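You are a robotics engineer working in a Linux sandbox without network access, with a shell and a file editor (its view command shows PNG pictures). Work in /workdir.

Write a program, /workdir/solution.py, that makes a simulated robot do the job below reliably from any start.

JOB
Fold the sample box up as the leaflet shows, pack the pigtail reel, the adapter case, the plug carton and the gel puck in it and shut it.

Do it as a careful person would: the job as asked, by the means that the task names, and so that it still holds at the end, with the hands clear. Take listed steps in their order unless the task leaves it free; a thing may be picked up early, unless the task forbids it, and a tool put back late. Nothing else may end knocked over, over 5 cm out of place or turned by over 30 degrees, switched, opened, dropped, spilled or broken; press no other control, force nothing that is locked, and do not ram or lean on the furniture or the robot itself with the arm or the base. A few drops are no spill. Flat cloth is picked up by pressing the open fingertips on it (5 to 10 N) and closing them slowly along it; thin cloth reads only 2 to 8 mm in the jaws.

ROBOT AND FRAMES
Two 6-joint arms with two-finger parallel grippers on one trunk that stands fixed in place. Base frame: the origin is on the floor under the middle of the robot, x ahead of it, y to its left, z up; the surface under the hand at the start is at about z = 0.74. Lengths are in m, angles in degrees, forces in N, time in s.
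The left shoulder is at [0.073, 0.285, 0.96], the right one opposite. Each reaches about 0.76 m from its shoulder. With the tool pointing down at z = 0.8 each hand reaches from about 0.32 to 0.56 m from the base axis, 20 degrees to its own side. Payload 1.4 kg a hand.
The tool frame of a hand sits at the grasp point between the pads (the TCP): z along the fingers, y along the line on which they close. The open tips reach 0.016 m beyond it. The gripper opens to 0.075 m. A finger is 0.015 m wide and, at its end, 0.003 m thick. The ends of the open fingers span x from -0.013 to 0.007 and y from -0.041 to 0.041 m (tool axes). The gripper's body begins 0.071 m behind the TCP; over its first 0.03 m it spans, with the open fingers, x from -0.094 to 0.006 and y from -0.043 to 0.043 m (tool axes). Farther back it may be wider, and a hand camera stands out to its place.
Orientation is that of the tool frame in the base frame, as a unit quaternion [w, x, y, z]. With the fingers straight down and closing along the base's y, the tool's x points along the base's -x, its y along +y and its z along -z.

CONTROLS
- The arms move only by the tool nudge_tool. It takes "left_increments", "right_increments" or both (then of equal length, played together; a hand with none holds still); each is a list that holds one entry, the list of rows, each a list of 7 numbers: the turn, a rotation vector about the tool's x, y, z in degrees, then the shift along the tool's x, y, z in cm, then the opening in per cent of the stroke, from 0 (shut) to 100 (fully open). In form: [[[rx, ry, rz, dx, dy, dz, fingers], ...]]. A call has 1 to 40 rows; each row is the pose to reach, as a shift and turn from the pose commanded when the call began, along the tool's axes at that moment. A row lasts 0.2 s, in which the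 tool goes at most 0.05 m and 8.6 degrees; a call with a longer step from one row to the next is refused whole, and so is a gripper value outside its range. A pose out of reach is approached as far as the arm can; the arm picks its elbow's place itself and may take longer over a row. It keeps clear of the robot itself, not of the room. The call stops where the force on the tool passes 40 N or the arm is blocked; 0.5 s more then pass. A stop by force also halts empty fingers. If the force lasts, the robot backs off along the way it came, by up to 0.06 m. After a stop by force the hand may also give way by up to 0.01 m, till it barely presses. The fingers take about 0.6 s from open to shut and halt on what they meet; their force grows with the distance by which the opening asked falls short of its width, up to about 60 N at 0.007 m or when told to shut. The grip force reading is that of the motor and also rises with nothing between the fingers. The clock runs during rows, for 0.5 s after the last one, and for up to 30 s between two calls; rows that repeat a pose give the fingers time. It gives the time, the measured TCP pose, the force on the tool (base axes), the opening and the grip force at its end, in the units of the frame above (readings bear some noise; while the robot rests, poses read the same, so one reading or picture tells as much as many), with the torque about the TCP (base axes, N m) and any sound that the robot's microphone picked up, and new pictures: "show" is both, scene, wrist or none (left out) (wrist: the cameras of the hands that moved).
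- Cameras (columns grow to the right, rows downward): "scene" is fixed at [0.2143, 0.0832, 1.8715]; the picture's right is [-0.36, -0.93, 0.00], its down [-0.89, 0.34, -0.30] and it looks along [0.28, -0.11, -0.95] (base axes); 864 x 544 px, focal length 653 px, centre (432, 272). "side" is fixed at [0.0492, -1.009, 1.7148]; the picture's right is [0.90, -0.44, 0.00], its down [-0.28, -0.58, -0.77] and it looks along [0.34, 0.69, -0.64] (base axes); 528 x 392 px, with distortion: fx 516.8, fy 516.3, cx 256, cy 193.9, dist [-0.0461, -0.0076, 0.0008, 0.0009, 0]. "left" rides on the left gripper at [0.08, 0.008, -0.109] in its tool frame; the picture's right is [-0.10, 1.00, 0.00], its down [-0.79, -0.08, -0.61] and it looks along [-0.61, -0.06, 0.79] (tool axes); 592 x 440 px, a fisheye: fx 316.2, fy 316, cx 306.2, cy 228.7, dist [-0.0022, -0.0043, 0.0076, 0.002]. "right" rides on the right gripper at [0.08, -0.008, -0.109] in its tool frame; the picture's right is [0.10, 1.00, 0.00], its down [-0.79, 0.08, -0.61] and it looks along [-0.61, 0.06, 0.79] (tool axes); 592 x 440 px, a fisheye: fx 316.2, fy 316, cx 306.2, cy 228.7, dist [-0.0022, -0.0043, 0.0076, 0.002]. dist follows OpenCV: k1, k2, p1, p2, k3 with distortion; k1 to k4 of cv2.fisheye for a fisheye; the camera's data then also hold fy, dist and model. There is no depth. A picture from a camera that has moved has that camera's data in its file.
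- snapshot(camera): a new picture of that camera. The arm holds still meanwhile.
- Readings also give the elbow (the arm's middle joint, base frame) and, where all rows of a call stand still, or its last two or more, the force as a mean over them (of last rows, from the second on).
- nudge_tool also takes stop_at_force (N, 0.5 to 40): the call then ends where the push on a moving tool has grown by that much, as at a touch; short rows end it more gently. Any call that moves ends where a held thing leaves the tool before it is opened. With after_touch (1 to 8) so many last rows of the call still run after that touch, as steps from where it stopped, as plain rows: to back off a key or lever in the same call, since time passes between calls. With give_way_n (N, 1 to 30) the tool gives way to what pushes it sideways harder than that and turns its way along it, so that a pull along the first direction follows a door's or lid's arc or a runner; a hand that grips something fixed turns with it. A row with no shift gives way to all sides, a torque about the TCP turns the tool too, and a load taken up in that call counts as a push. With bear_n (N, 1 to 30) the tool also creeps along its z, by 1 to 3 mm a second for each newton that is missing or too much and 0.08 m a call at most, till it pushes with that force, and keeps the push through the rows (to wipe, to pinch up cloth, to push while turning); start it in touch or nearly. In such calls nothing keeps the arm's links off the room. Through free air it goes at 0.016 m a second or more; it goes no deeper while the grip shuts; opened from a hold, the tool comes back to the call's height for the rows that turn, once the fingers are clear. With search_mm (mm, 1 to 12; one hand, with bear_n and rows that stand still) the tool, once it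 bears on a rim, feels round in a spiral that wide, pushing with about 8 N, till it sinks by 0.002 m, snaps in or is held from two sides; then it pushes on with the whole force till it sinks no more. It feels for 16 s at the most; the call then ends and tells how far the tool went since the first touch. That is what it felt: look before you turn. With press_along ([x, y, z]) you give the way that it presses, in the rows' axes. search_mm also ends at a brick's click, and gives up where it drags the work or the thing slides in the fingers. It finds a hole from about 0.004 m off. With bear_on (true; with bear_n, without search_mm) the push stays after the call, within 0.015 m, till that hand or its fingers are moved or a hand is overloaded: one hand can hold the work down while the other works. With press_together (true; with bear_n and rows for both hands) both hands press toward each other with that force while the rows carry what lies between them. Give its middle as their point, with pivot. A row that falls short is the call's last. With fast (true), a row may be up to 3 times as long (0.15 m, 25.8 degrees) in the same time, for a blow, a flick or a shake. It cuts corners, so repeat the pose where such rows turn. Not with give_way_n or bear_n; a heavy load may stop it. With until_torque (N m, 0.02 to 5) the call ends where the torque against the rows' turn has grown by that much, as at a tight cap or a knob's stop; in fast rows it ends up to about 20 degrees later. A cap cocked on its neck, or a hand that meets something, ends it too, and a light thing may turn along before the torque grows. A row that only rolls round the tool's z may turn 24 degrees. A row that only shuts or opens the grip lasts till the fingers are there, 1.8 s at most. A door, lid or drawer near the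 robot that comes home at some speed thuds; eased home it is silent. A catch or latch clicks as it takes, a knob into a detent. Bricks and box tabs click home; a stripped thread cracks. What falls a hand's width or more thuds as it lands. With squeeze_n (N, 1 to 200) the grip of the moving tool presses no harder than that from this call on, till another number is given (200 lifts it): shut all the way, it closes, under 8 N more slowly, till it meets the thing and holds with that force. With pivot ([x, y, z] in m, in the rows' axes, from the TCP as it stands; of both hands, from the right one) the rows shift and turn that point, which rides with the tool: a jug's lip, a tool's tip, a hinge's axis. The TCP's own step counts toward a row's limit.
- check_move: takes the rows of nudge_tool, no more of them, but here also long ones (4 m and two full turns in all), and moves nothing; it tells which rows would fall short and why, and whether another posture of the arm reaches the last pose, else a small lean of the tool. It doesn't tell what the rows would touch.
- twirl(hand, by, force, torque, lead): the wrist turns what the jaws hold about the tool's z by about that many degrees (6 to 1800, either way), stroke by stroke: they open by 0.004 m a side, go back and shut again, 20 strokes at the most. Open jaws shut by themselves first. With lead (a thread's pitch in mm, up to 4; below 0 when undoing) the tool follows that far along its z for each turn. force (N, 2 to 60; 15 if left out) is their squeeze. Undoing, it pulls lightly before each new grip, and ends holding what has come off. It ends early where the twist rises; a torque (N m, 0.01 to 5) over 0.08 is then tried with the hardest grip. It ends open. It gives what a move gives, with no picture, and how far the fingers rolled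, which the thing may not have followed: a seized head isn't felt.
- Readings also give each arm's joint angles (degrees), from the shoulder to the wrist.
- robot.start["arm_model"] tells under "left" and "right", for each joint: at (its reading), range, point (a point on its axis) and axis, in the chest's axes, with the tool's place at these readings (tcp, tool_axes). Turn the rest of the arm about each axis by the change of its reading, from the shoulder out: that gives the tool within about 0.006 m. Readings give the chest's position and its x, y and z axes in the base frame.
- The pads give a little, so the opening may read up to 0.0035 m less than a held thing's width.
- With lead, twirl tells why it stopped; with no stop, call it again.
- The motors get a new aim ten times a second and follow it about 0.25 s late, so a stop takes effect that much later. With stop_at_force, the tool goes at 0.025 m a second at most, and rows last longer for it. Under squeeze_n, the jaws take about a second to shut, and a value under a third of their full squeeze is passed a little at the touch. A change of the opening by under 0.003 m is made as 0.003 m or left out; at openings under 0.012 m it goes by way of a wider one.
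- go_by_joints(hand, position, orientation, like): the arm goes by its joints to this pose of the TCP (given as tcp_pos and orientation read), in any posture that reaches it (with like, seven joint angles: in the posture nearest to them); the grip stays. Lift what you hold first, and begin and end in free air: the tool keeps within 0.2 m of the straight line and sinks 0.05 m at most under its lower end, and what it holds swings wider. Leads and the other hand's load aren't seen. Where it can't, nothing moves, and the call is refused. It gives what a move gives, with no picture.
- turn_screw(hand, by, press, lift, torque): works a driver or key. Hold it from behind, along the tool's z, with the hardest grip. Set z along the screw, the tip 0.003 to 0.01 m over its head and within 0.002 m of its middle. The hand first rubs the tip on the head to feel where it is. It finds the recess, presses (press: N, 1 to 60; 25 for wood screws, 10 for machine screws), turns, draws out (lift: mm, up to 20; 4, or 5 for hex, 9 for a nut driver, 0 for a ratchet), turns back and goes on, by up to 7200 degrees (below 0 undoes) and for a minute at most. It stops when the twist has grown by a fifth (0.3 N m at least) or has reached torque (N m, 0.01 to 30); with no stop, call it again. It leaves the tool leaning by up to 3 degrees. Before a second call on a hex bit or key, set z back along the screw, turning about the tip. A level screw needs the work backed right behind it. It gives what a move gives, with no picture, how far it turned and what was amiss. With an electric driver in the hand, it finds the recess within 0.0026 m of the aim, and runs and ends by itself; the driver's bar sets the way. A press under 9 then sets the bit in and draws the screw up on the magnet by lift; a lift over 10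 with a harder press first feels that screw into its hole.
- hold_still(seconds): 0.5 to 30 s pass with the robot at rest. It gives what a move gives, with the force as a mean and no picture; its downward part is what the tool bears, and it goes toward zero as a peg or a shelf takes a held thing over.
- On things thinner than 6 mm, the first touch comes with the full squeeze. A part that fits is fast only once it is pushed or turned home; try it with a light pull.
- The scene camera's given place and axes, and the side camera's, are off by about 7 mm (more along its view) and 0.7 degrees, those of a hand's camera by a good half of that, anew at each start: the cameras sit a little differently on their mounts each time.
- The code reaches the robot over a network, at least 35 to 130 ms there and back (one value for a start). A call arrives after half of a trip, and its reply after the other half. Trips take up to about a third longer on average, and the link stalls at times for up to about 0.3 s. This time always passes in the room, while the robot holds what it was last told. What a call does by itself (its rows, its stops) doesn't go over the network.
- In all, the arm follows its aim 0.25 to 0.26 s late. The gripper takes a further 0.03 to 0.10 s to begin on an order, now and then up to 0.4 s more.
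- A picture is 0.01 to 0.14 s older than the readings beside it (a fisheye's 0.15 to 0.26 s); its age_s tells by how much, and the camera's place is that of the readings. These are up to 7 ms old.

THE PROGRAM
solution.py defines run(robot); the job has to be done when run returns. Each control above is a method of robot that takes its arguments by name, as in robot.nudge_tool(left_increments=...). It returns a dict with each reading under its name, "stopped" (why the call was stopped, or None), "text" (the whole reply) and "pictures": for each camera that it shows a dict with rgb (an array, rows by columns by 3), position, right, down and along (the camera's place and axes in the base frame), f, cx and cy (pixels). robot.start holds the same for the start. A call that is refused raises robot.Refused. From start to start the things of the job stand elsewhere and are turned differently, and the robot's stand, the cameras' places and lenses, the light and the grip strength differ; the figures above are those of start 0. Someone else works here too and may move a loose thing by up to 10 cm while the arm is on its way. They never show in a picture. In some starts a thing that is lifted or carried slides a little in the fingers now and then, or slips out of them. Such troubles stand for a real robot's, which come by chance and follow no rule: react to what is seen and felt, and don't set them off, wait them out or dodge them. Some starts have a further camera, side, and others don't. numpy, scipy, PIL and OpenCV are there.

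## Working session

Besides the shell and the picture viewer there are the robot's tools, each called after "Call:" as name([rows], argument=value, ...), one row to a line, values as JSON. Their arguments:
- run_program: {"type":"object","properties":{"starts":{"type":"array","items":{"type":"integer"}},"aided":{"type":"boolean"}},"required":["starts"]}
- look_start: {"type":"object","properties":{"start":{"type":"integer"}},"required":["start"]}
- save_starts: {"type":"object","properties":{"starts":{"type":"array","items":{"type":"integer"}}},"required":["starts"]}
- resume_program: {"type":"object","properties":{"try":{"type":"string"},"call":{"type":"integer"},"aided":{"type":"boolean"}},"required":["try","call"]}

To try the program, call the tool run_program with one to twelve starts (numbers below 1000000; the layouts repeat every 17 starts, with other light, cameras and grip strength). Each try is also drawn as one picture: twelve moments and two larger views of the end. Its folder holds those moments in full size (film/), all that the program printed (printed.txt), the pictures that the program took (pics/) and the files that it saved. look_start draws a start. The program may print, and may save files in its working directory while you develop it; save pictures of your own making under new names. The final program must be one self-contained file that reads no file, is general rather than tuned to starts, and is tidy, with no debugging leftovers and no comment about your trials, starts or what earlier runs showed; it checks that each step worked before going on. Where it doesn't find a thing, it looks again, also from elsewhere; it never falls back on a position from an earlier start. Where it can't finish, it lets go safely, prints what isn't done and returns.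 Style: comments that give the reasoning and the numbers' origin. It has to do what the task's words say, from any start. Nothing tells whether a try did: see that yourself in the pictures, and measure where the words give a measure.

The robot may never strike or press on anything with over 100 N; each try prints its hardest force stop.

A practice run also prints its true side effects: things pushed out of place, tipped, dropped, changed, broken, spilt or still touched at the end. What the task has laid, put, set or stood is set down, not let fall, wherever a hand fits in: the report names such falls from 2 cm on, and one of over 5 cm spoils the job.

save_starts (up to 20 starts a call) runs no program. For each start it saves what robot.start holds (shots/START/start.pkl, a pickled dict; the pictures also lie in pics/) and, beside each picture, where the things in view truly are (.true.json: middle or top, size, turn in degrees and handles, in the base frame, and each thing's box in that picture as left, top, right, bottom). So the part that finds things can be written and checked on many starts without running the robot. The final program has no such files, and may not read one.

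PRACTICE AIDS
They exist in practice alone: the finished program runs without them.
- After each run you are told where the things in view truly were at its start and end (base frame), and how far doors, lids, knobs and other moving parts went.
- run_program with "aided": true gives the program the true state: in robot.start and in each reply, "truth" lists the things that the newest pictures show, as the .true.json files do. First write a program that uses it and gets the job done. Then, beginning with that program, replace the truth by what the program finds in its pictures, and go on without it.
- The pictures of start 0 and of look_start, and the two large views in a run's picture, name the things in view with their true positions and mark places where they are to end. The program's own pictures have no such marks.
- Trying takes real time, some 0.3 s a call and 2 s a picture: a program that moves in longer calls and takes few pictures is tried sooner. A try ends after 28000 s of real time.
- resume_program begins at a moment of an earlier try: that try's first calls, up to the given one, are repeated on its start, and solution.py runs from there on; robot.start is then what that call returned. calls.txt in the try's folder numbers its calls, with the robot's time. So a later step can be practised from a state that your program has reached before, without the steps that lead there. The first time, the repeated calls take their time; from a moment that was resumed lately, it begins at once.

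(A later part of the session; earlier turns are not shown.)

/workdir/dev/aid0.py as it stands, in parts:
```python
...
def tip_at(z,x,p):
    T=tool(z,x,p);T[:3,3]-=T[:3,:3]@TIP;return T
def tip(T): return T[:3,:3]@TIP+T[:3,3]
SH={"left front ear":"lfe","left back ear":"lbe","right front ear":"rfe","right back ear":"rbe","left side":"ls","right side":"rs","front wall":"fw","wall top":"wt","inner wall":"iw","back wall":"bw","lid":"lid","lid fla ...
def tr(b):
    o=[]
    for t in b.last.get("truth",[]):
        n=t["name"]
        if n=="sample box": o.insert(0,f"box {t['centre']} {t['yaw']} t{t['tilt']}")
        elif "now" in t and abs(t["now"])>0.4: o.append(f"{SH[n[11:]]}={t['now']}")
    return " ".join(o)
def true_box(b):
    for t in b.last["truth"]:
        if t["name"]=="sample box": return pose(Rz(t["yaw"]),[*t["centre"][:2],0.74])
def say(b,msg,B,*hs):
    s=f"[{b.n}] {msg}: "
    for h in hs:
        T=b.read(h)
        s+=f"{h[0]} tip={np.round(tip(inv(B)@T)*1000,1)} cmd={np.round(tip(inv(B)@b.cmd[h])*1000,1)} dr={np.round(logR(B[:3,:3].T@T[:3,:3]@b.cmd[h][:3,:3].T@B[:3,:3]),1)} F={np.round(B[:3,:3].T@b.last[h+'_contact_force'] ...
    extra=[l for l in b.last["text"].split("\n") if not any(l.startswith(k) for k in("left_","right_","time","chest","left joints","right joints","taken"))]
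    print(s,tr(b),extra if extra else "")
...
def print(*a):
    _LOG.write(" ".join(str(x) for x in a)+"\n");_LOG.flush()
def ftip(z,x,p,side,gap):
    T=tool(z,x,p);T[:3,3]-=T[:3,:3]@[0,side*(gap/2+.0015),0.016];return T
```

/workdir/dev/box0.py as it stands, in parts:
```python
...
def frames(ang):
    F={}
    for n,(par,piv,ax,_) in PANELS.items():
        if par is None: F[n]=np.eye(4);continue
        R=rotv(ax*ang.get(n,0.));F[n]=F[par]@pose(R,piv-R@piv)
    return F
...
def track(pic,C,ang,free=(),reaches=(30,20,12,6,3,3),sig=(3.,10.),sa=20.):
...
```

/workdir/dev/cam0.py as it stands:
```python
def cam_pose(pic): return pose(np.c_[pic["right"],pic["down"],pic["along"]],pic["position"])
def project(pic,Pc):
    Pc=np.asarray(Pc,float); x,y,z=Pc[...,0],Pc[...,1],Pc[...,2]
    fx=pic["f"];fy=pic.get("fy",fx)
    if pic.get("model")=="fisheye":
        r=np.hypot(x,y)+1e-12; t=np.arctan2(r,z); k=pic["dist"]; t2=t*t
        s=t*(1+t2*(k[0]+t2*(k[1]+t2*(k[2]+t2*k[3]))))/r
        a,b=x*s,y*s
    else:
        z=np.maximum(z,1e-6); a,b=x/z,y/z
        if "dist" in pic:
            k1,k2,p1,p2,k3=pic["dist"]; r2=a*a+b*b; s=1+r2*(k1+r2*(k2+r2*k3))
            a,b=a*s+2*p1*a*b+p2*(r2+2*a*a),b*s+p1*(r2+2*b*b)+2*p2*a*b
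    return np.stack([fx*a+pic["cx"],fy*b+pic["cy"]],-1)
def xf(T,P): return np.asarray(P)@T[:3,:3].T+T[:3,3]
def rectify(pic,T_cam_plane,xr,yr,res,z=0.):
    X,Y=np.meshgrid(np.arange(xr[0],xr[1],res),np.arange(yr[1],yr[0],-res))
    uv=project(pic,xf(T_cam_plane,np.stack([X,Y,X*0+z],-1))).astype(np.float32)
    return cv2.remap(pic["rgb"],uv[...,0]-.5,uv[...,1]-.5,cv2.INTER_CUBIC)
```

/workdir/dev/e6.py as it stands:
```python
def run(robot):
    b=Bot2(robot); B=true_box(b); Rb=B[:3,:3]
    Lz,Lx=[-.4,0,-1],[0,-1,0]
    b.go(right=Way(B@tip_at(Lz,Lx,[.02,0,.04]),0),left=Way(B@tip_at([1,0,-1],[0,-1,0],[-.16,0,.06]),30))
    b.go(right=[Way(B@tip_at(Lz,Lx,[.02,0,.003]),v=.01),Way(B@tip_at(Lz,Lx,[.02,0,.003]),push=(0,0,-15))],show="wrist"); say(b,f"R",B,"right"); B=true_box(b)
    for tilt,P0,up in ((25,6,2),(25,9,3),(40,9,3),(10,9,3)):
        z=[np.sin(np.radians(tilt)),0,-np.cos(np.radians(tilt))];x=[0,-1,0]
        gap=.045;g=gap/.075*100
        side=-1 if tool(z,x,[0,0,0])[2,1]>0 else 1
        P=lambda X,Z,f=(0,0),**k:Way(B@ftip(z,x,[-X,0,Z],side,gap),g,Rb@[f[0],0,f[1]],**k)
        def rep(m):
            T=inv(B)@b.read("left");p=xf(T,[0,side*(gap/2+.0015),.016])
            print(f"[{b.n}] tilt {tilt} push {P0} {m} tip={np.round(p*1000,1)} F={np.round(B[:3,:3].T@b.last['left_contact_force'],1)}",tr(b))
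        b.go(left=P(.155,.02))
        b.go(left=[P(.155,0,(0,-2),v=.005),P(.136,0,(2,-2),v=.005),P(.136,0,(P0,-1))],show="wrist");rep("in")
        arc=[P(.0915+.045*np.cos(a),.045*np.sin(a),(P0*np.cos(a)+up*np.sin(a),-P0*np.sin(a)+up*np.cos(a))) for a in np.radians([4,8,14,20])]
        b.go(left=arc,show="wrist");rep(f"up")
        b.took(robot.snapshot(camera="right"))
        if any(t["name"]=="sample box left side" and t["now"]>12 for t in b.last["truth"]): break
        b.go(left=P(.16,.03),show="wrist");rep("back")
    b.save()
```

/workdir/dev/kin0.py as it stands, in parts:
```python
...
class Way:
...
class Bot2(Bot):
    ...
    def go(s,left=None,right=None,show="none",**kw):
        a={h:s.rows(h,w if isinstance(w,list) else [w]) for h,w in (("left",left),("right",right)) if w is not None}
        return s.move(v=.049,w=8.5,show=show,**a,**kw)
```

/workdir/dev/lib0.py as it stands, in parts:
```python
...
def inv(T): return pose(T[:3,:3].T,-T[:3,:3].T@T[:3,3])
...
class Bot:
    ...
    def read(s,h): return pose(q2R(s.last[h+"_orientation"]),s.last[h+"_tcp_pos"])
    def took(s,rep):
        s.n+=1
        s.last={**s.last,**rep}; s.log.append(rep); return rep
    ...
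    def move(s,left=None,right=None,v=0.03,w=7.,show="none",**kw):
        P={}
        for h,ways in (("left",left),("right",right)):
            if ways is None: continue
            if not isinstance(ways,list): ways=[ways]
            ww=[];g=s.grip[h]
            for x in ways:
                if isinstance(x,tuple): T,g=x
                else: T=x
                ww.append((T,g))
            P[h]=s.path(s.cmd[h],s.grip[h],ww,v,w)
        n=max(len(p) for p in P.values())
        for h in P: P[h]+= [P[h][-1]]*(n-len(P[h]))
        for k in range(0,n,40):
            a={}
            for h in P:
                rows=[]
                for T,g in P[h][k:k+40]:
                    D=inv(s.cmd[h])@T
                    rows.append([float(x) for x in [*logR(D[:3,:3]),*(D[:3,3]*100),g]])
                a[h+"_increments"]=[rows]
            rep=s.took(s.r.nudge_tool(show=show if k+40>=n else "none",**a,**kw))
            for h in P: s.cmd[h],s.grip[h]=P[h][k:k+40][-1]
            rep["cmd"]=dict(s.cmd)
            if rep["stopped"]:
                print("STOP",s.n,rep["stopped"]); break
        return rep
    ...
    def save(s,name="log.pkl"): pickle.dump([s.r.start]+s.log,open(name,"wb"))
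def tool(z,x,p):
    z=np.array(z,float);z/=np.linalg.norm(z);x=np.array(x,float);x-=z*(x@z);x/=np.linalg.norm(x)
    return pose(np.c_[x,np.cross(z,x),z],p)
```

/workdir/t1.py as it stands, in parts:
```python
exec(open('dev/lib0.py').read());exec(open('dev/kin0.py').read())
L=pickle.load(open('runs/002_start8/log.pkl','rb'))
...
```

```bash
cd /workdir && sed -i 's/for tilt,P0,up in ((25,6,2),(25,9,3),(40,9,3),(10,9,3)):/for tilt,P0,up in ((10,9,4.5),(10,13,5),(10,17,6),(20,21,7)):/; s/push=(0,0,-15)/push=(0,0,-24)/; s/arc=\[P(.0915+.045\*np.cos(a),.045\*np.sin(a),(P0\*np.cos(a)+up\*np.sin(a),-P0\*np.sin(a)+up\*np.cos(a))) for a in np.radians(\[4,8,14,20\])\]/arc=[P(.0915+.045*np.cos(a),.045*np.sin(a),(P0,u)) for a,u in zip(np.radians([3,6,10,14,18]),np.array([.3,.5,.6,.5,.4])*up)]/' dev/e6.py && ./mk e6 && grep -n "arc=" solution.py
```

```text
185:        arc=[P(.0915+.045*np.cos(a),.045*np.sin(a),(P0,u)) for a,u in zip(np.radians([3,6,10,14,18]),np.array([.3,.5,.6,.5,.4])*up)]
```

Call:
run_program(starts=[8], aided=true)

```text
start 8: the program ran to its end; ended at 27 s after 16 calls; force stops 0; side effects: wb box is still touched; wb box left side is still touched; picture: runs/009_start8/film.png
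truly, at the start (base frame, m): sample box middle [0.405, -0.031, 0.741], turned -89.0 degrees; pigtail reel middle [0.48, 0.312, 0.75], turned 4.0 degrees; sample box inside top [0.406, -0.031, 0.743], turned -89.0 degrees; adapter case middle [0.579, -0.227, 0.75], turned -121.0 degrees; plug carton middle [0.269, 0.209, 0.749], turned -17.0 degrees; gel puck middle [0.45, -0.275, 0.749], turned 174.0 degrees; sample box left front ear middle [0.302, 0.082, 0.741], turned to -0.0 degrees (shut 90.0, open 0.0); sample box left side middle [0.403, 0.083, 0.741], turned to 0.0 degrees (shut 90.0, open 0.0); sample box front wall middle [0.305, -0.032, 0.741], turned to -0.0 degrees (shut 90.0, open 0.0); sample box wall top middle [0.279, -0.032, 0.741], turned to -0.0 degrees (shut 90.0, open 0.0); sample box inner wall middle [0.254, -0.032, 0.741], turned to 0.0 degrees (shut 90.0, open 0.0); sample box left back ear middle [0.502, 0.084, 0.741], turned to 0.0 degrees (shut 90.0, open 0.0); sample box back wall middle [0.504, -0.03, 0.741], turned to -0.0 degrees (shut 90.0, open 0.0); sample box right front ear middle [0.304, -0.146, 0.741], turned to -0.0 degrees (shut 90.0, open 0.0); sample box left lid wing middle [0.6, 0.076, 0.741], turned to 0.0 degrees (shut 90.0, open 0.0); sample box right side middle [0.406, -0.145, 0.741], turned to 0.0 degrees (shut 90.0, open 0.0)
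truly, at the end (base frame, m): sample box middle [0.406, -0.04, 0.741], turned -89.0 degrees; pigtail reel middle [0.48, 0.312, 0.75], turned 4.0 degrees; sample box inside top [0.407, -0.04, 0.743], turned -89.0 degrees; adapter case middle [0.579, -0.227, 0.75], turned -121.0 degrees; plug carton middle [0.269, 0.209, 0.749], turned -17.0 degrees; gel puck middle [0.45, -0.275, 0.749], turned 174.0 degrees; sample box left side middle [0.404, 0.074, 0.746], turned to 12.3 degrees (shut 90.0, open 0.0); sample box right side middle [0.407, -0.154, 0.742], turned to 0.0 degrees (shut 90.0, open 0.0); sample box left front ear middle [0.303, 0.073, 0.746], turned to 0.0 degrees (shut 90.0, open 0.0); sample box front wall middle [0.306, -0.041, 0.742], turned to 0.1 degrees (shut 90.0, open 0.0); sample box left back ear middle [0.503, 0.075, 0.746], turned to 0.0 degrees (shut 90.0, open 0.0); sample box back wall middle [0.505, -0.039, 0.742], turned to 0.0 degrees (shut 90.0, open 0.0); sample box wall top middle [0.28, -0.041, 0.742], turned to -0.0 degrees (shut 90.0, open 0.0); sample box right front ear middle [0.305, -0.155, 0.742], turned to 0.0 degrees (shut 90.0, open 0.0); sample box right back ear middle [0.505, -0.153, 0.742], turned to 0.0 degrees (shut 90.0, open 0.0); sample box inner wall middle [0.255, -0.041, 0.742], turned to -0.0 degrees (shut 90.0, open 0.0)
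truly, parts that move: sample box left front ear turns from 90 (shut) to 0 (open) degrees: -0 at the start, -0 to -0 on the way, 0 at the end; sample box left side turns from 90 (shut) to 0 (open) degrees: 0 at the start, 0 to 12.3 on the way, 12.3 at the end; sample box front wall turns from 90 (shut) to 0 (open) degrees: -0 at the start, -0 to 0.1 on the way, 0.1 at the end; sample box wall top turns from 90 (shut) to 0 (open) degrees: -0 at the start, -0 to -0 on the way, -0 at the end; sample box inner wall turns from 90 (shut) to 0 (open) degrees: 0 at the start, 0 to 0 on the way, -0 at the end; sample box left back ear turns from 90 (shut) to 0 (open) degrees: 0 at the start, 0 to 0 on the way, 0 at the end; sample box back wall turns from 90 (shut) to 0 (open) degrees: -0 at the start, -0 to -0 on the way, 0 at the end; sample box right front ear turns from 90 (shut) to 0 (open) degrees: -0 at the start, -0 to -0 on the way, 0 at the end
```

```bash
cd /workdir; ./lg
```

```text
[2] R: r tip=[22.9 -7.7 -2.5] cmd=[ 73.2 -50.  -72.5] dr=[ 5.2 13.  -1.2] F=[ 0.2  1.  25.2]  box [0.405, -0.031, 0.741] -89.0 t0 
[4] tilt 10 push 9 in tip=[-132.4   -2.6    1.1] F=[-7.9 -1.4  1.8] box [0.405, -0.031, 0.741] -89.0 t0
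[5] tilt 10 push 9 up tip=[-131.4   -1.7    9.2] F=[-7.5 -1.  -3. ] box [0.405, -0.031, 0.741] -89.0 t0 ls=8.5
[7] tilt 10 push 9 back tip=[-162.    -6.1   26.1] F=[-0.1  1.4 -1.2] box [0.405, -0.031, 0.741] -89.0 t0
[9] tilt 10 push 13 in tip=[-130.5   -2.7    1.1] F=[-10.6  -1.2   2.6] box [0.405, -0.031, 0.741] -89.0 t0
[10] tilt 10 push 13 up tip=[-129.6   -2.1    9.9] F=[-11.1  -0.7  -4. ] box [0.405, -0.031, 0.741] -89.0 t0 ls=9.3
[12] tilt 10 push 13 back tip=[-158.7   -6.3   26.9] F=[ 1.   2.  -0.9] box [0.405, -0.031, 0.741] -89.0 t0
[14] tilt 10 push 17 in tip=[-125.5   -4.     1.4] F=[-12.9  -2.6   0.3] box [0.405, -0.035, 0.741] -89.0 t0
[15] tilt 10 push 17 up tip=[-119.6   -2.9   12.3] F=[-13.5  -1.2  -3. ] box [0.406, -0.04, 0.741] -89.0 t0 ls=12.1
```

```bash
cd /workdir && cat > dev/e7.py <<'E'
def run(robot):
    b=Bot2(robot); B=true_box(b); Rb=B[:3,:3]
    Lz,Lx=[-.5,0,-1],[0,-1,0]
    b.go(right=Way(B@tip_at(Lz,Lx,[.04,0,.04]),0),left=Way(B@tip_at([1,0,-1],[0,-1,0],[-.16,0,.06]),30))
    b.go(right=[Way(B@tip_at(Lz,Lx,[.04,0,.003]),v=.01),Way(B@tip_at(Lz,Lx,[.04,0,.003]),push=(0,0,-24))],show="wrist"); say(b,f"R",B,"right"); B=true_box(b)
    gap=.045;side=None
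    def P(X,Z,f=(0,0),tilt=10,**k):
        nonlocal side
        z=[np.sin(np.radians(tilt)),0,-np.cos(np.radians(tilt))];x=[0,-1,0]
        side=-1 if tool(z,x,[0,0,0])[2,1]>0 else 1
        return Way(B@ftip(z,x,[-X,0,Z],side,gap),gap/.075*100,Rb@[f[0],0,f[1]],**k)
    def rep(m):
        T=inv(B)@b.read("left");p=xf(T,[0,side*(gap/2+.0015),.016])
        print(f"[{b.n}] {m} tip={np.round(p*1000,1)} F={np.round(B[:3,:3].T@b.last['left_contact_force'],1)}",tr(b))
    b.go(left=P(.155,.02));P0=11
    b.go(left=[P(.155,0,(0,-2),v=.005),P(.136,0,(2,-2),v=.005),P(.136,0,(P0,-1))],show="wrist");rep("in")
    for a,u,p in zip(np.radians([5,10,15,20,25,30,35]),[1.5,2.5,3,3,2,1,0],[11,11,11,10,9,8,6]):
        b.go(left=P(.0915+.045*np.cos(a),.045*np.sin(a),(p,u)),show="wrist");rep(f"up {np.degrees(a):.0f}")
    b.took(robot.snapshot(camera="right"))
    b.go(left=[P(.16,.025),P(.16,.012,tilt=40)],show="wrist");rep("released")
    gap=0.0
    for X in (.12,.11,.10,.09,.08,.07,.06):
        b.go(left=[P(.135,.005,tilt=45),P(max(X,.105),.008,tilt=45,v=.01),P(X,.008 if X>.105 else .028,tilt=45,v=.01,wait=1)],show="wrist");rep(f"X {X}")
        b.go(left=P(.15,.02,tilt=45),show="wrist");rep("  released")
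        if X==.08:
            for t in (2,10):
                b.took(robot.hold_still(seconds=t));b.took(robot.snapshot(camera="left"));rep(f"  wait {t}")
    b.took(robot.hold_still(seconds=20));b.took(robot.snapshot(camera="left"));rep(f"  wait")
    b.save()
E
./mk e7
```

```text
(no output)
```

Call:
run_program(starts=[8], aided=true)

```text
start 8: the program ran to its end; ended at 80 s after 33 calls; force stops 0; side effects: wb box is still touched; picture: runs/010_start8/film.png
truly, at the start (base frame, m): sample box middle [0.405, -0.031, 0.741], turned -89.0 degrees; pigtail reel middle [0.48, 0.312, 0.75], turned 4.0 degrees; sample box inside top [0.406, -0.031, 0.743], turned -89.0 degrees; adapter case middle [0.579, -0.227, 0.75], turned -121.0 degrees; plug carton middle [0.269, 0.209, 0.749], turned -17.0 degrees; gel puck middle [0.45, -0.275, 0.749], turned 174.0 degrees; sample box left front ear middle [0.302, 0.082, 0.741], turned to -0.0 degrees (shut 90.0, open 0.0); sample box left side middle [0.403, 0.083, 0.741], turned to 0.0 degrees (shut 90.0, open 0.0); sample box front wall middle [0.305, -0.032, 0.741], turned to -0.0 degrees (shut 90.0, open 0.0); sample box wall top middle [0.279, -0.032, 0.741], turned to -0.0 degrees (shut 90.0, open 0.0); sample box inner wall middle [0.254, -0.032, 0.741], turned to 0.0 degrees (shut 90.0, open 0.0); sample box left back ear middle [0.502, 0.084, 0.741], turned to 0.0 degrees (shut 90.0, open 0.0); sample box back wall middle [0.504, -0.03, 0.741], turned to -0.0 degrees (shut 90.0, open 0.0); sample box right front ear middle [0.304, -0.146, 0.741], turned to -0.0 degrees (shut 90.0, open 0.0); sample box left lid wing middle [0.6, 0.076, 0.741], turned to 0.0 degrees (shut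 90.0, open 0.0); sample box right side middle [0.406, -0.145, 0.741], turned to 0.0 degrees (shut 90.0, open 0.0)
truly, at the end (base frame, m): sample box middle [0.406, -0.038, 0.741], turned -90.0 degrees; pigtail reel middle [0.48, 0.312, 0.75], turned 4.0 degrees; sample box inside top [0.407, -0.038, 0.743], turned -90.0 degrees; adapter case middle [0.579, -0.227, 0.75], turned -121.0 degrees; plug carton middle [0.269, 0.209, 0.749], turned -17.0 degrees; gel puck middle [0.45, -0.275, 0.749], turned 174.0 degrees; sample box right side middle [0.405, -0.153, 0.742], turned to 0.0 degrees (shut 90.0, open 0.0); sample box left side middle [0.406, 0.076, 0.741], turned to 0.0 degrees (shut 90.0, open 0.0); sample box left front ear middle [0.304, 0.076, 0.742], turned to 0.0 degrees (shut 90.0, open 0.0); sample box front wall middle [0.306, -0.038, 0.742], turned to 0.0 degrees (shut 90.0, open 0.0); sample box right front ear middle [0.303, -0.152, 0.742], turned to 0.0 degrees (shut 90.0, open 0.0); sample box back wall middle [0.505, -0.039, 0.741], turned to 0.0 degrees (shut 90.0, open 0.0); sample box right back ear middle [0.504, -0.153, 0.742], turned to 0.0 degrees (shut 90.0, open 0.0); sample box left back ear middle [0.505, 0.075, 0.742], turned to 0.1 degrees (shut 90.0, open 0.0); sample box wall top middle [0.28, -0.038, 0.742], turned to -0.0 degrees (shut 90.0, open 0.0); sample box inner wall middle [0.255, -0.038, 0.742], turned to -0.0 degrees (shut 90.0, open 0.0)
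truly, parts that move: sample box left front ear turns from 90 (shut) to 0 (open) degrees: -0 at the start, -0 to -0 on the way, 0 at the end; sample box left side turns from 90 (shut) to 0 (open) degrees: 0 at the start, 0 to 12 on the way, 0 at the end; sample box front wall turns from 90 (shut) to 0 (open) degrees: -0 at the start, -0 to -0 on the way, 0 at the end; sample box wall top turns from 90 (shut) to 0 (open) degrees: -0 at the start, -0 to -0 on the way, -0 at the end; sample box inner wall turns from 90 (shut) to 0 (open) degrees: 0 at the start, 0 to 0 on the way, -0 at the end; sample box left back ear turns from 90 (shut) to 0 (open) degrees: 0 at the start, 0 to 0.1 on the way, 0.1 at the end; sample box back wall turns from 90 (shut) to 0 (open) degrees: -0 at the start, -0 to -0 on the way, 0 at the end; sample box right front ear turns from 90 (shut) to 0 (open) degrees: -0 at the start, -0 to -0 on the way, 0 at the end
```

```bash
cd /workdir; ./lg
```

```text
[2] R: r tip=[44.  -9.4 -3.6] cmd=[ 92.5 -50.  -72.2] dr=[ 4.8 13.5 -1.3] F=[-0.1  1.4 24.7]  box [0.405, -0.031, 0.741] -89.0 t0 
[4] in tip=[-131.5   -2.7    0.9] F=[-9.6 -2.2  1. ] box [0.405, -0.031, 0.741] -89.0 t0
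[5] up 5 tip=[-131.4   -1.9    1.9] F=[-8.9 -1.6 -1.6] box [0.405, -0.031, 0.741] -89.0 t0
[6] up 10 tip=[-130.8   -2.     6.5] F=[-8.9 -1.2 -2.9] box [0.405, -0.031, 0.741] -89.0 t0 ls=5.3
[7] up 15 tip=[-130.3   -1.4   11. ] F=[-8.8 -0.6 -3. ] box [0.405, -0.031, 0.741] -89.0 t0 ls=10.6
[8] up 20 tip=[-130.2   -1.6   11.9] F=[-8.1  0.2 -3.9] box [0.405, -0.031, 0.741] -89.0 t0 ls=12.0
[9] up 25 tip=[-77.9  11.8  38.4] F=[-0.6  0.2 -0.1] box [0.405, -0.031, 0.741] -89.0 t0
[10] up 30 tip=[-80.1   9.2  38.4] F=[-0.6  0.2 -0.4] box [0.405, -0.031, 0.741] -89.0 t0
[11] up 35 tip=[-88.1   6.4  36.9] F=[ 0.2 -0.7 -1.6] box [0.405, -0.031, 0.741] -89.0 t0
[13] released tip=[-168.    -4.7    5.7] F=[-0.1  1.5  1.1] box [0.405, -0.031, 0.741] -89.0 t0
[14] X 0.12 tip=[-135.3   -4.5    1.2] F=[-6.1 -0.3  2.6] box [0.405, -0.031, 0.741] -90.0 t0
[15]   released tip=[-153.    -3.2   14.1] F=[-0.5  1.1 -1.2] box [0.405, -0.031, 0.741] -90.0 t0
[16] X 0.11 tip=[-134.1   -8.9    1.8] F=[-13.1  -2.5   8. ] box [0.405, -0.031, 0.741] -90.0 t0
[17]   released tip=[-152.7   -3.9   15.4] F=[ 1.   1.3 -0.7] box [0.405, -0.031, 0.741] -90.0 t0
[18] X 0.1 tip=[-99.5  -2.   26.9] F=[-0.  -0.2 -0.8] box [0.405, -0.031, 0.741] -90.0 t0
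[19]   released tip=[-152.7   -1.8   18.5] F=[ 0.4 -0.4 -0.1] box [0.405, -0.031, 0.741] -90.0 t0
[20] X 0.09 tip=[-90.8  -1.3  28.2] F=[-0.8  0.  -2.5] box [0.405, -0.031, 0.741] -90.0 t0
[21]   released tip=[-151.4   -3.8   17.6] F=[-0.3  0.1  0.5] box [0.405, -0.031, 0.741] -90.0 t0
[22] X 0.08 tip=[-128.9   -9.1    3.4] F=[-15.5  -1.7   1.3] box [0.405, -0.035, 0.741] -90.0 t0
[23]   released tip=[-151.2   -2.7   15.4] F=[-0.5  1.5  0.3] box [0.405, -0.035, 0.741] -90.0 t0 ls=1.1
[25]   wait 2 tip=[-151.7   -5.4   15.3] F=[0.8 0.9 0.8] box [0.405, -0.035, 0.741] -90.0 t0 ls=1.1
[27]   wait 10 tip=[-152.3   -5.9   15.1] F=[-0.5  0.7  0.1] box [0.405, -0.035, 0.741] -90.0 t0 ls=1.1
[28] X 0.07 tip=[-124.3   -7.5    4. ] F=[-19.4  -3.3   5.7] box [0.406, -0.039, 0.741] -90.0 t0
[29]   released tip=[-152.6   -2.7   16.7] F=[ 0.5  0.9 -0.5] box [0.406, -0.039, 0.741] -90.0 t0 ls=1.1
[30] X 0.06 tip=[-60.3  -1.6  25.2] F=[-0.2  0.5 -0.7] box [0.406, -0.039, 0.741] -90.0 t0
[31]   released tip=[-152.6   -2.9   16.1] F=[ 0.   1.5 -0.7] box [0.406, -0.039, 0.741] -90.0 t0
[33]   wait tip=[-153.9   -6.8   16.5] F=[ 0.9  0.5 -0.5] box [0.406, -0.038, 0.741] -90.0 t0
```

```bash
cd /workdir && python3 - <<'E'
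s=open('dev/e7.py').read()
a=s.index("    b.go(left=P(.155,.02));P0=11");e=s.index("    b.took(robot.snapshot(camera=\"right\"))")
s=s[:a]+'''    H=lambda f:Way(B@tip_at(Lz,Lx,[.04,0,.003]),push=Rb@[-f,0,-22])
    b.go(left=P(.155,.02));P0=20
    b.go(left=[P(.155,0,(0,-2),v=.005),P(.136,0,(2,-2),v=.005),P(.136,0,(6,-2))])
    b.go(left=P(.136,0,(P0,-1)),right=[H(4),H(8),H(12),H(14)],show="wrist");rep("in")
    for a,u,p in zip(np.radians([5,10,15,20,25,30,35]),[2,3,3,2,1,0,-1],[20,20,19,17,15,13,11]):
        b.go(left=P(.0915+.045*np.cos(a),.045*np.sin(a),(p,u)),right=H(p-6),show="wrist");rep(f"up {np.degrees(a):.0f}")
    b.go(left=P(.0915+.045*np.cos(a),.045*np.sin(a),(2,0)),right=H(0),show="wrist");rep("eased")
'''+s[e:]
s=s.replace("    gap=0.0\n","    gap=0.0\n    if 'ls' not in tr(b): b.save();return\n")
open('dev/e7.py','w').write(s)
E
./mk e7
```

```text
(no output)
```

Call:
run_program(starts=[8], aided=true)

```text
start 8: the program ran to its end; ended at 83 s after 35 calls; force stops 0; side effects: wb box is still touched; picture: runs/011_start8/film.png
truly, at the start (base frame, m): sample box middle [0.405, -0.031, 0.741], turned -89.0 degrees; pigtail reel middle [0.48, 0.312, 0.75], turned 4.0 degrees; sample box inside top [0.406, -0.031, 0.743], turned -89.0 degrees; adapter case middle [0.579, -0.227, 0.75], turned -121.0 degrees; plug carton middle [0.269, 0.209, 0.749], turned -17.0 degrees; gel puck middle [0.45, -0.275, 0.749], turned 174.0 degrees; sample box left front ear middle [0.302, 0.082, 0.741], turned to -0.0 degrees (shut 90.0, open 0.0); sample box left side middle [0.403, 0.083, 0.741], turned to 0.0 degrees (shut 90.0, open 0.0); sample box front wall middle [0.305, -0.032, 0.741], turned to -0.0 degrees (shut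 90.0, open 0.0); sample box wall top middle [0.279, -0.032, 0.741], turned to -0.0 degrees (shut 90.0, open 0.0); sample box inner wall middle [0.254, -0.032, 0.741], turned to 0.0 degrees (shut 90.0, open 0.0); sample box left back ear middle [0.502, 0.084, 0.741], turned to 0.0 degrees (shut 90.0, open 0.0); sample box back wall middle [0.504, -0.03, 0.741], turned to -0.0 degrees (shut 90.0, open 0.0); sample box right front ear middle [0.304, -0.146, 0.741], turned to -0.0 degrees (shut 90.0, open 0.0); sample box left lid wing middle [0.6, 0.076, 0.741], turned to 0.0 degrees (shut 90.0, open 0.0); sample box right side middle [0.406, -0.145, 0.741], turned to 0.0 degrees (shut 90.0, open 0.0)
truly, at the end (base frame, m): sample box middle [0.4, -0.056, 0.741], turned -89.0 degrees; pigtail reel middle [0.48, 0.312, 0.75], turned 4.0 degrees; sample box inside top [0.402, -0.056, 0.743], turned -89.0 degrees; adapter case middle [0.579, -0.227, 0.75], turned -121.0 degrees; plug carton middle [0.269, 0.209, 0.749], turned -17.0 degrees; gel puck middle [0.45, -0.275, 0.749], turned 174.0 degrees; sample box right side middle [0.402, -0.17, 0.742], turned to 0.0 degrees (shut 90.0, open 0.0); sample box front wall middle [0.301, -0.058, 0.742], turned to 0.0 degrees (shut 90.0, open 0.0); sample box right front ear middle [0.301, -0.172, 0.742], turned to 0.0 degrees (shut 90.0, open 0.0); sample box back wall middle [0.499, -0.054, 0.741], turned to 0.0 degrees (shut 90.0, open 0.0); sample box right back ear middle [0.501, -0.167, 0.742], turned to 0.0 degrees (shut 90.0, open 0.0); sample box wall top middle [0.275, -0.058, 0.742], turned to -0.0 degrees (shut 90.0, open 0.0); sample box inner wall middle [0.249, -0.059, 0.742], turned to -0.0 degrees (shut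 90.0, open 0.0); sample box left side middle [0.398, 0.059, 0.742], turned to 1.2 degrees (shut 90.0, open 0.0); sample box left front ear middle [0.296, 0.056, 0.742], turned to 0.0 degrees (shut 90.0, open 0.0); sample box left back ear middle [0.496, 0.06, 0.742], turned to 0.0 degrees (shut 90.0, open 0.0)
truly, parts that move: sample box left front ear turns from 90 (shut) to 0 (open) degrees: -0 at the start, -0 to -0 on the way, 0 at the end; sample box left side turns from 90 (shut) to 0 (open) degrees: 0 at the start, 0 to 1.2 on the way, 1.2 at the end; sample box front wall turns from 90 (shut) to 0 (open) degrees: -0 at the start, -0 to -0 on the way, 0 at the end; sample box wall top turns from 90 (shut) to 0 (open) degrees: -0 at the start, -0 to -0 on the way, -0 at the end; sample box inner wall turns from 90 (shut) to 0 (open) degrees: 0 at the start, 0 to 0 on the way, -0 at the end; sample box left back ear turns from 90 (shut) to 0 (open) degrees: 0 at the start, 0 to 0 on the way, 0 at the end; sample box back wall turns from 90 (shut) to 0 (open) degrees: -0 at the start, -0 to -0 on the way, 0 at the end; sample box right front ear turns from 90 (shut) to 0 (open) degrees: -0 at the start, -0 to -0 on the way, 0 at the end
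```

```bash
cd /workdir; ./lg
```

```text
[2] R: r tip=[43.7 -8.6 -3.4] cmd=[ 92.5 -50.  -72.2] dr=[ 4.7 13.5 -1.4] F=[-0.1  1.2 24.6]  box [0.405, -0.031, 0.741] -89.0 t0 
[5] in tip=[-128.4   -3.2    1.4] F=[-17.5  -3.6   2.6] box [0.405, -0.031, 0.741] -89.0 t0
STOP 6 stopped in row 1 (left hand): the arm was blocked (hand on something outside); the commanded pose is now the measured one
[6] up 5 tip=[-133.4   -2.6    1.4] F=[-2.9 -0.  -0.6] box [0.405, -0.031, 0.741] -89.0 t0
[7] up 10 tip=[-134.1   -3.2    2.4] F=[-2.3 -0.5 -0.8] box [0.405, -0.031, 0.741] -89.0 t0 ls=1.2
[8] up 15 tip=[-134.7   -4.5    3.4] F=[-0.2 -0.3 -1. ] box [0.405, -0.031, 0.741] -89.0 t0 ls=1.2
[9] up 20 tip=[-138.5   -8.5    3.8] F=[-0.1  0.3 -0.3] box [0.405, -0.031, 0.741] -89.0 t0 ls=1.2
[10] up 25 tip=[-147.8   -9.     3.9] F=[ 1.   1.  -0.3] box [0.405, -0.031, 0.741] -89.0 t0 ls=1.2
[11] up 30 tip=[-159.   -14.2    5.2] F=[-0.5 -0.3 -1.1] box [0.404, -0.032, 0.741] -89.0 t0 ls=1.2
[12] up 35 tip=[-170.2  -15.9    6.6] F=[-0.  -0.1 -1.1] box [0.404, -0.034, 0.741] -89.0 t0 ls=1.2
[13] eased tip=[-216.9  -21.6   15. ] F=[ 1.3  0.9 -1.5] box [0.402, -0.046, 0.741] -89.0 t0 ls=1.2
[15] released tip=[-289.7  -51.     9.6] F=[-0.2  1.2 -1.7] box [0.401, -0.049, 0.741] -89.0 t0 ls=1.2
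[16] X 0.12 tip=[-247.9  -40.3    0.5] F=[ 0.3 -1.8 -0.1] box [0.401, -0.049, 0.741] -89.0 t0 ls=1.2
[17]   released tip=[-267.4  -45.7   17.9] F=[-0.9  0.1 -0.9] box [0.401, -0.05, 0.741] -89.0 t0 ls=1.2
[18] X 0.11 tip=[-248.9  -37.1    0.2] F=[-4.1 -1.6  6.4] box [0.401, -0.05, 0.741] -89.0 t0 ls=1.2
[19]   released tip=[-265.3  -39.3   19.9] F=[-0.7  0.5  0.2] box [0.401, -0.05, 0.741] -89.0 t0 ls=1.2
[20] X 0.1 tip=[-217.4  -30.5    7.5] F=[-0.  -1.7 -0.7] box [0.401, -0.051, 0.741] -89.0 t0 ls=1.2
[21]   released tip=[-271.   -47.6   11.7] F=[-1.   1.6 -0.6] box [0.401, -0.051, 0.741] -89.0 t0 ls=1.2
[22] X 0.09 tip=[-207.9  -28.1    6.8] F=[ 0.8 -1.   0.1] box [0.401, -0.052, 0.741] -89.0 t0 ls=1.2
[23]   released tip=[-268.9  -44.6   14.3] F=[-1.2  1.  -0.4] box [0.4, -0.052, 0.741] -89.0 t0 ls=1.2
[24] X 0.08 tip=[-196.1  -22.2    9.2] F=[-0.6 -1.8 -0.5] box [0.4, -0.053, 0.741] -89.0 t0 ls=1.2
[25]   released tip=[-267.9  -40.    17.1] F=[-0.5  1.6 -1.1] box [0.4, -0.053, 0.741] -89.0 t0 ls=1.2
[27]   wait 2 tip=[-269.   -41.8   17.5] F=[ 0.9  1.  -1.5] box [0.4, -0.053, 0.741] -89.0 t0 ls=1.2
[29]   wait 10 tip=[-269.3  -42.4   17.8] F=[ 0.   0.9 -0.4] box [0.4, -0.054, 0.741] -89.0 t0 ls=1.2
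[30] X 0.07 tip=[-186.1  -20.     7.4] F=[-1.3 -1.1  1.2] box [0.4, -0.054, 0.741] -89.0 t0 ls=1.2
[31]   released tip=[-267.5  -41.2   17.2] F=[-0.9  1.1 -1.1] box [0.4, -0.054, 0.741] -89.0 t0 ls=1.2
[32] X 0.06 tip=[-177.1  -19.2    5.4] F=[-0.1 -1.8  0.7] box [0.4, -0.055, 0.741] -89.0 t0 ls=1.2
[33]   released tip=[-267.  -40.   19.] F=[-0.3  2.  -1.4] box [0.4, -0.055, 0.741] -89.0 t0 ls=1.2
[35]   wait tip=[-268.2  -43.1   21.1] F=[ 0.2  1.1 -0.6] box [0.4, -0.056, 0.741] -89.0 t0 ls=1.2
```

```bash
cd /workdir && python3 - <<'E'
s=open('dev/lib0.py').read()
s=s.replace("""                print("STOP",s.n,rep["stopped"]); break""","""                print("STOP",s.n,rep["stopped"]); s.save(); raise SystemExit""")
open('dev/lib0.py','w').write(s)
E
cat >> dev/aid0.py <<'E'
def angles(b): 
    A=getattr(b,"ang",{})
    for t in b.last.get("truth",[]):
        if "now" in t: A[SH[t["name"][11:]]]=t["now"]
    b.ang=A;return A
def look(b,h,settle=.5):
    if settle: b.took(b.r.hold_still(seconds=settle))
    pic=b.took(b.r.snapshot(camera=h))["pictures"][h]
    B=true_box(b);C,A,n,tot,med=track(pic,inv(B)@cam_pose(pic),angles(b))
    pic.pop("tone");b.log[-1]["C"]=C;b.log[-1]["ang"]=dict(A)
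    Bh=cam_pose(pic)@inv(C)
    print(f"[{b.n}] look {h} {n}/{tot} {med:.2f} tip={np.round(tip(inv(Bh)@b.read(h))*1000,1)}",tr(b))
    return Bh
E
cat > mk <<'E'
#!/bin/bash
cd /workdir; cat dev/lib0.py dev/kin0.py dev/cam0.py dev/box0.py dev/aid0.py dev/$1.py > solution.py; python3 -m py_compile solution.py
E
cat > dev/e8.py <<'E'
def run(robot):
    b=Bot2(robot); B=true_box(b); Rb=B[:3,:3]
    Lz,Lx=[-.5,0,-1],[0,-1,0]
    n=np.array([.89,.45,0]);t=np.array([.45,-.89,0]);c=np.array([-.1296,-.1218,0]);up=np.array([0,0,1.])
    gap=.045;Bh=B
    def P(p,f=(0,0,0),tilt=12,**k):
        z=n*np.sin(np.radians(tilt))-up*np.cos(np.radians(tilt))
        return Way(Bh@ftip(z,t,p,-1,gap),gap/.075*100,Rb@np.array(f,float),**k)
    def rep(m):
        T=inv(Bh)@b.read("left");p=xf(T,[0,-(gap/2+.0015),.016])
        print(f"[{b.n}] {m} tip={np.round(p*1000,1)} F={np.round(B[:3,:3].T@b.last['left_contact_force'],1)}",tr(b))
    print(tool(-up,t,[0,0,0])[:3,1])
    b.go(right=Way(B@tip_at(Lz,Lx,[.02,-.04,.04]),0),left=P(c-.015*n+.04*up))
    b.go(right=[Way(B@tip_at(Lz,Lx,[.02,-.04,.003]),v=.01),Way(B@tip_at(Lz,Lx,[.02,-.04,.003]),push=(0,0,-16))],left=P(c-.015*n+.015*up))
    Bh=look(b,"left")
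    b.go(left=[P(c-.015*n,-2*up,v=.005),P(c,2*n-2*up,v=.005),P(c,7*n-up)],show="wrist");rep("in")
    for a in (8,16,24,32,40,48,56):
        F=frames({"lfe":a})["lfe"]
        b.go(left=P(xf(F,c),F[:3,:3]@(7*n+1.5*up)),show="wrist");rep(f"up {a}")
    b.go(left=P(xf(F,c)-.03*n-.01*up),show="wrist");rep("released")
    b.took(robot.hold_still(seconds=10));b.took(robot.snapshot(camera="left"));rep(f"  wait")
    b.save()
E
./mk e8
```

```text
(no output)
```

Call:
run_program(starts=[8], aided=true)

```text
start 8: the program ran to its end; ended at 27 s after 15 calls; force stops 0; side effects: wb box is still touched; picture: runs/012_start8/film.png
truly, at the start (base frame, m): sample box middle [0.405, -0.031, 0.741], turned -89.0 degrees; pigtail reel middle [0.48, 0.312, 0.75], turned 4.0 degrees; sample box inside top [0.406, -0.031, 0.743], turned -89.0 degrees; adapter case middle [0.579, -0.227, 0.75], turned -121.0 degrees; plug carton middle [0.269, 0.209, 0.749], turned -17.0 degrees; gel puck middle [0.45, -0.275, 0.749], turned 174.0 degrees; sample box left front ear middle [0.302, 0.082, 0.741], turned to -0.0 degrees (shut 90.0, open 0.0); sample box left side middle [0.403, 0.083, 0.741], turned to 0.0 degrees (shut 90.0, open 0.0); sample box front wall middle [0.305, -0.032, 0.741], turned to -0.0 degrees (shut 90.0, open 0.0); sample box wall top middle [0.279, -0.032, 0.741], turned to -0.0 degrees (shut 90.0, open 0.0); sample box inner wall middle [0.254, -0.032, 0.741], turned to 0.0 degrees (shut 90.0, open 0.0); sample box left back ear middle [0.502, 0.084, 0.741], turned to 0.0 degrees (shut 90.0, open 0.0); sample box back wall middle [0.504, -0.03, 0.741], turned to -0.0 degrees (shut 90.0, open 0.0); sample box right front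 ear middle [0.304, -0.146, 0.741], turned to -0.0 degrees (shut 90.0, open 0.0); sample box left lid wing middle [0.6, 0.076, 0.741], turned to 0.0 degrees (shut 90.0, open 0.0); sample box right side middle [0.406, -0.145, 0.741], turned to 0.0 degrees (shut 90.0, open 0.0)
truly, at the end (base frame, m): sample box middle [0.404, -0.031, 0.741], turned -89.0 degrees; pigtail reel middle [0.48, 0.312, 0.75], turned 4.0 degrees; sample box inside top [0.406, -0.03, 0.743], turned -89.0 degrees; adapter case middle [0.579, -0.227, 0.75], turned -121.0 degrees; plug carton middle [0.269, 0.209, 0.749], turned -17.0 degrees; gel puck middle [0.45, -0.275, 0.749], turned 174.0 degrees; sample box front wall middle [0.305, -0.032, 0.742], turned to 0.0 degrees (shut 90.0, open 0.0); sample box right side middle [0.406, -0.145, 0.741], turned to 0.0 degrees (shut 90.0, open 0.0); sample box wall top middle [0.279, -0.032, 0.742], turned to -0.0 degrees (shut 90.0, open 0.0); sample box right front ear middle [0.304, -0.146, 0.742], turned to 0.0 degrees (shut 90.0, open 0.0); sample box inner wall middle [0.254, -0.032, 0.742], turned to -0.0 degrees (shut 90.0, open 0.0); sample box left front ear middle [0.301, 0.082, 0.742], turned to 0.0 degrees (shut 90.0, open 0.0); sample box back wall middle [0.504, -0.029, 0.741], turned to 0.0 degrees (shut 90.0, open 0.0); sample box left side middle [0.403, 0.084, 0.742], turned to 0.0 degrees (shut 90.0, open 0.0); sample box right back ear middle [0.504, -0.143, 0.742], turned to 0.0 degrees (shut 90.0, open 0.0); sample box left back ear middle [0.502, 0.084, 0.742], turned to 0.0 degrees (shut 90.0, open 0.0)
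truly, parts that move: sample box left front ear turns from 90 (shut) to 0 (open) degrees: -0 at the start, -0 to -0 on the way, 0 at the end; sample box left side turns from 90 (shut) to 0 (open) degrees: 0 at the start, 0 to 0 on the way, 0 at the end; sample box front wall turns from 90 (shut) to 0 (open) degrees: -0 at the start, -0 to -0 on the way, 0 at the end; sample box wall top turns from 90 (shut) to 0 (open) degrees: -0 at the start, -0 to -0 on the way, -0 at the end; sample box inner wall turns from 90 (shut) to 0 (open) degrees: 0 at the start, 0 to 0 on the way, -0 at the end; sample box left back ear turns from 90 (shut) to 0 (open) degrees: 0 at the start, 0 to 0 on the way, 0 at the end; sample box back wall turns from 90 (shut) to 0 (open) degrees: -0 at the start, -0 to -0 on the way, 0 at the end; sample box right front ear turns from 90 (shut) to 0 (open) degrees: -0 at the start, -0 to -0 on the way, 0 at the end
```

```bash
cd /workdir; ./lg
```

```text
[-0.8924 -0.4512  0.    ]
[4] look left 144/249 0.08 tip=[-169.3 -138.2    1.5] box [0.405, -0.031, 0.741] -89.0 t0
[5] in tip=[-147.1 -131.2    4.6] F=[0.  0.3 4.6] box [0.405, -0.031, 0.741] -89.0 t0
[6] up 8 tip=[-143.6 -127.    12.3] F=[ 0.5 -0.  -0.6] box [0.405, -0.031, 0.741] -89.0 t0
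[7] up 16 tip=[-142.2 -123.4   19.7] F=[ 1.2 -0.8 -1.5] box [0.405, -0.031, 0.741] -89.0 t0
[8] up 24 tip=[-144.  -121.6   25.4] F=[ 0.7 -0.1 -0.1] box [0.405, -0.031, 0.741] -89.0 t0
[9] up 32 tip=[-144.7 -119.4   30. ] F=[ 0.7  0.2 -1.2] box [0.405, -0.031, 0.741] -89.0 t0
[10] up 40 tip=[-145.  -116.7   34.1] F=[ 0.5  0.3 -1.1] box [0.405, -0.031, 0.741] -89.0 t0
[11] up 48 tip=[-145.3 -114.4   38.6] F=[ 0.4 -0.1 -0.3] box [0.405, -0.031, 0.741] -89.0 t0
[12] up 56 tip=[-146.3 -112.7   41.2] F=[-0.4 -0.4 -1.5] box [0.405, -0.031, 0.741] -89.0 t0
[13] released tip=[-206.1 -161.3   22.5] F=[ 0.6  0.5 -0.9] box [0.405, -0.031, 0.741] -89.0 t0
[15]   wait tip=[-209.7 -162.4   22.6] F=[ 0.1  0.5 -1. ] box [0.404, -0.031, 0.741] -89.0 t0
```

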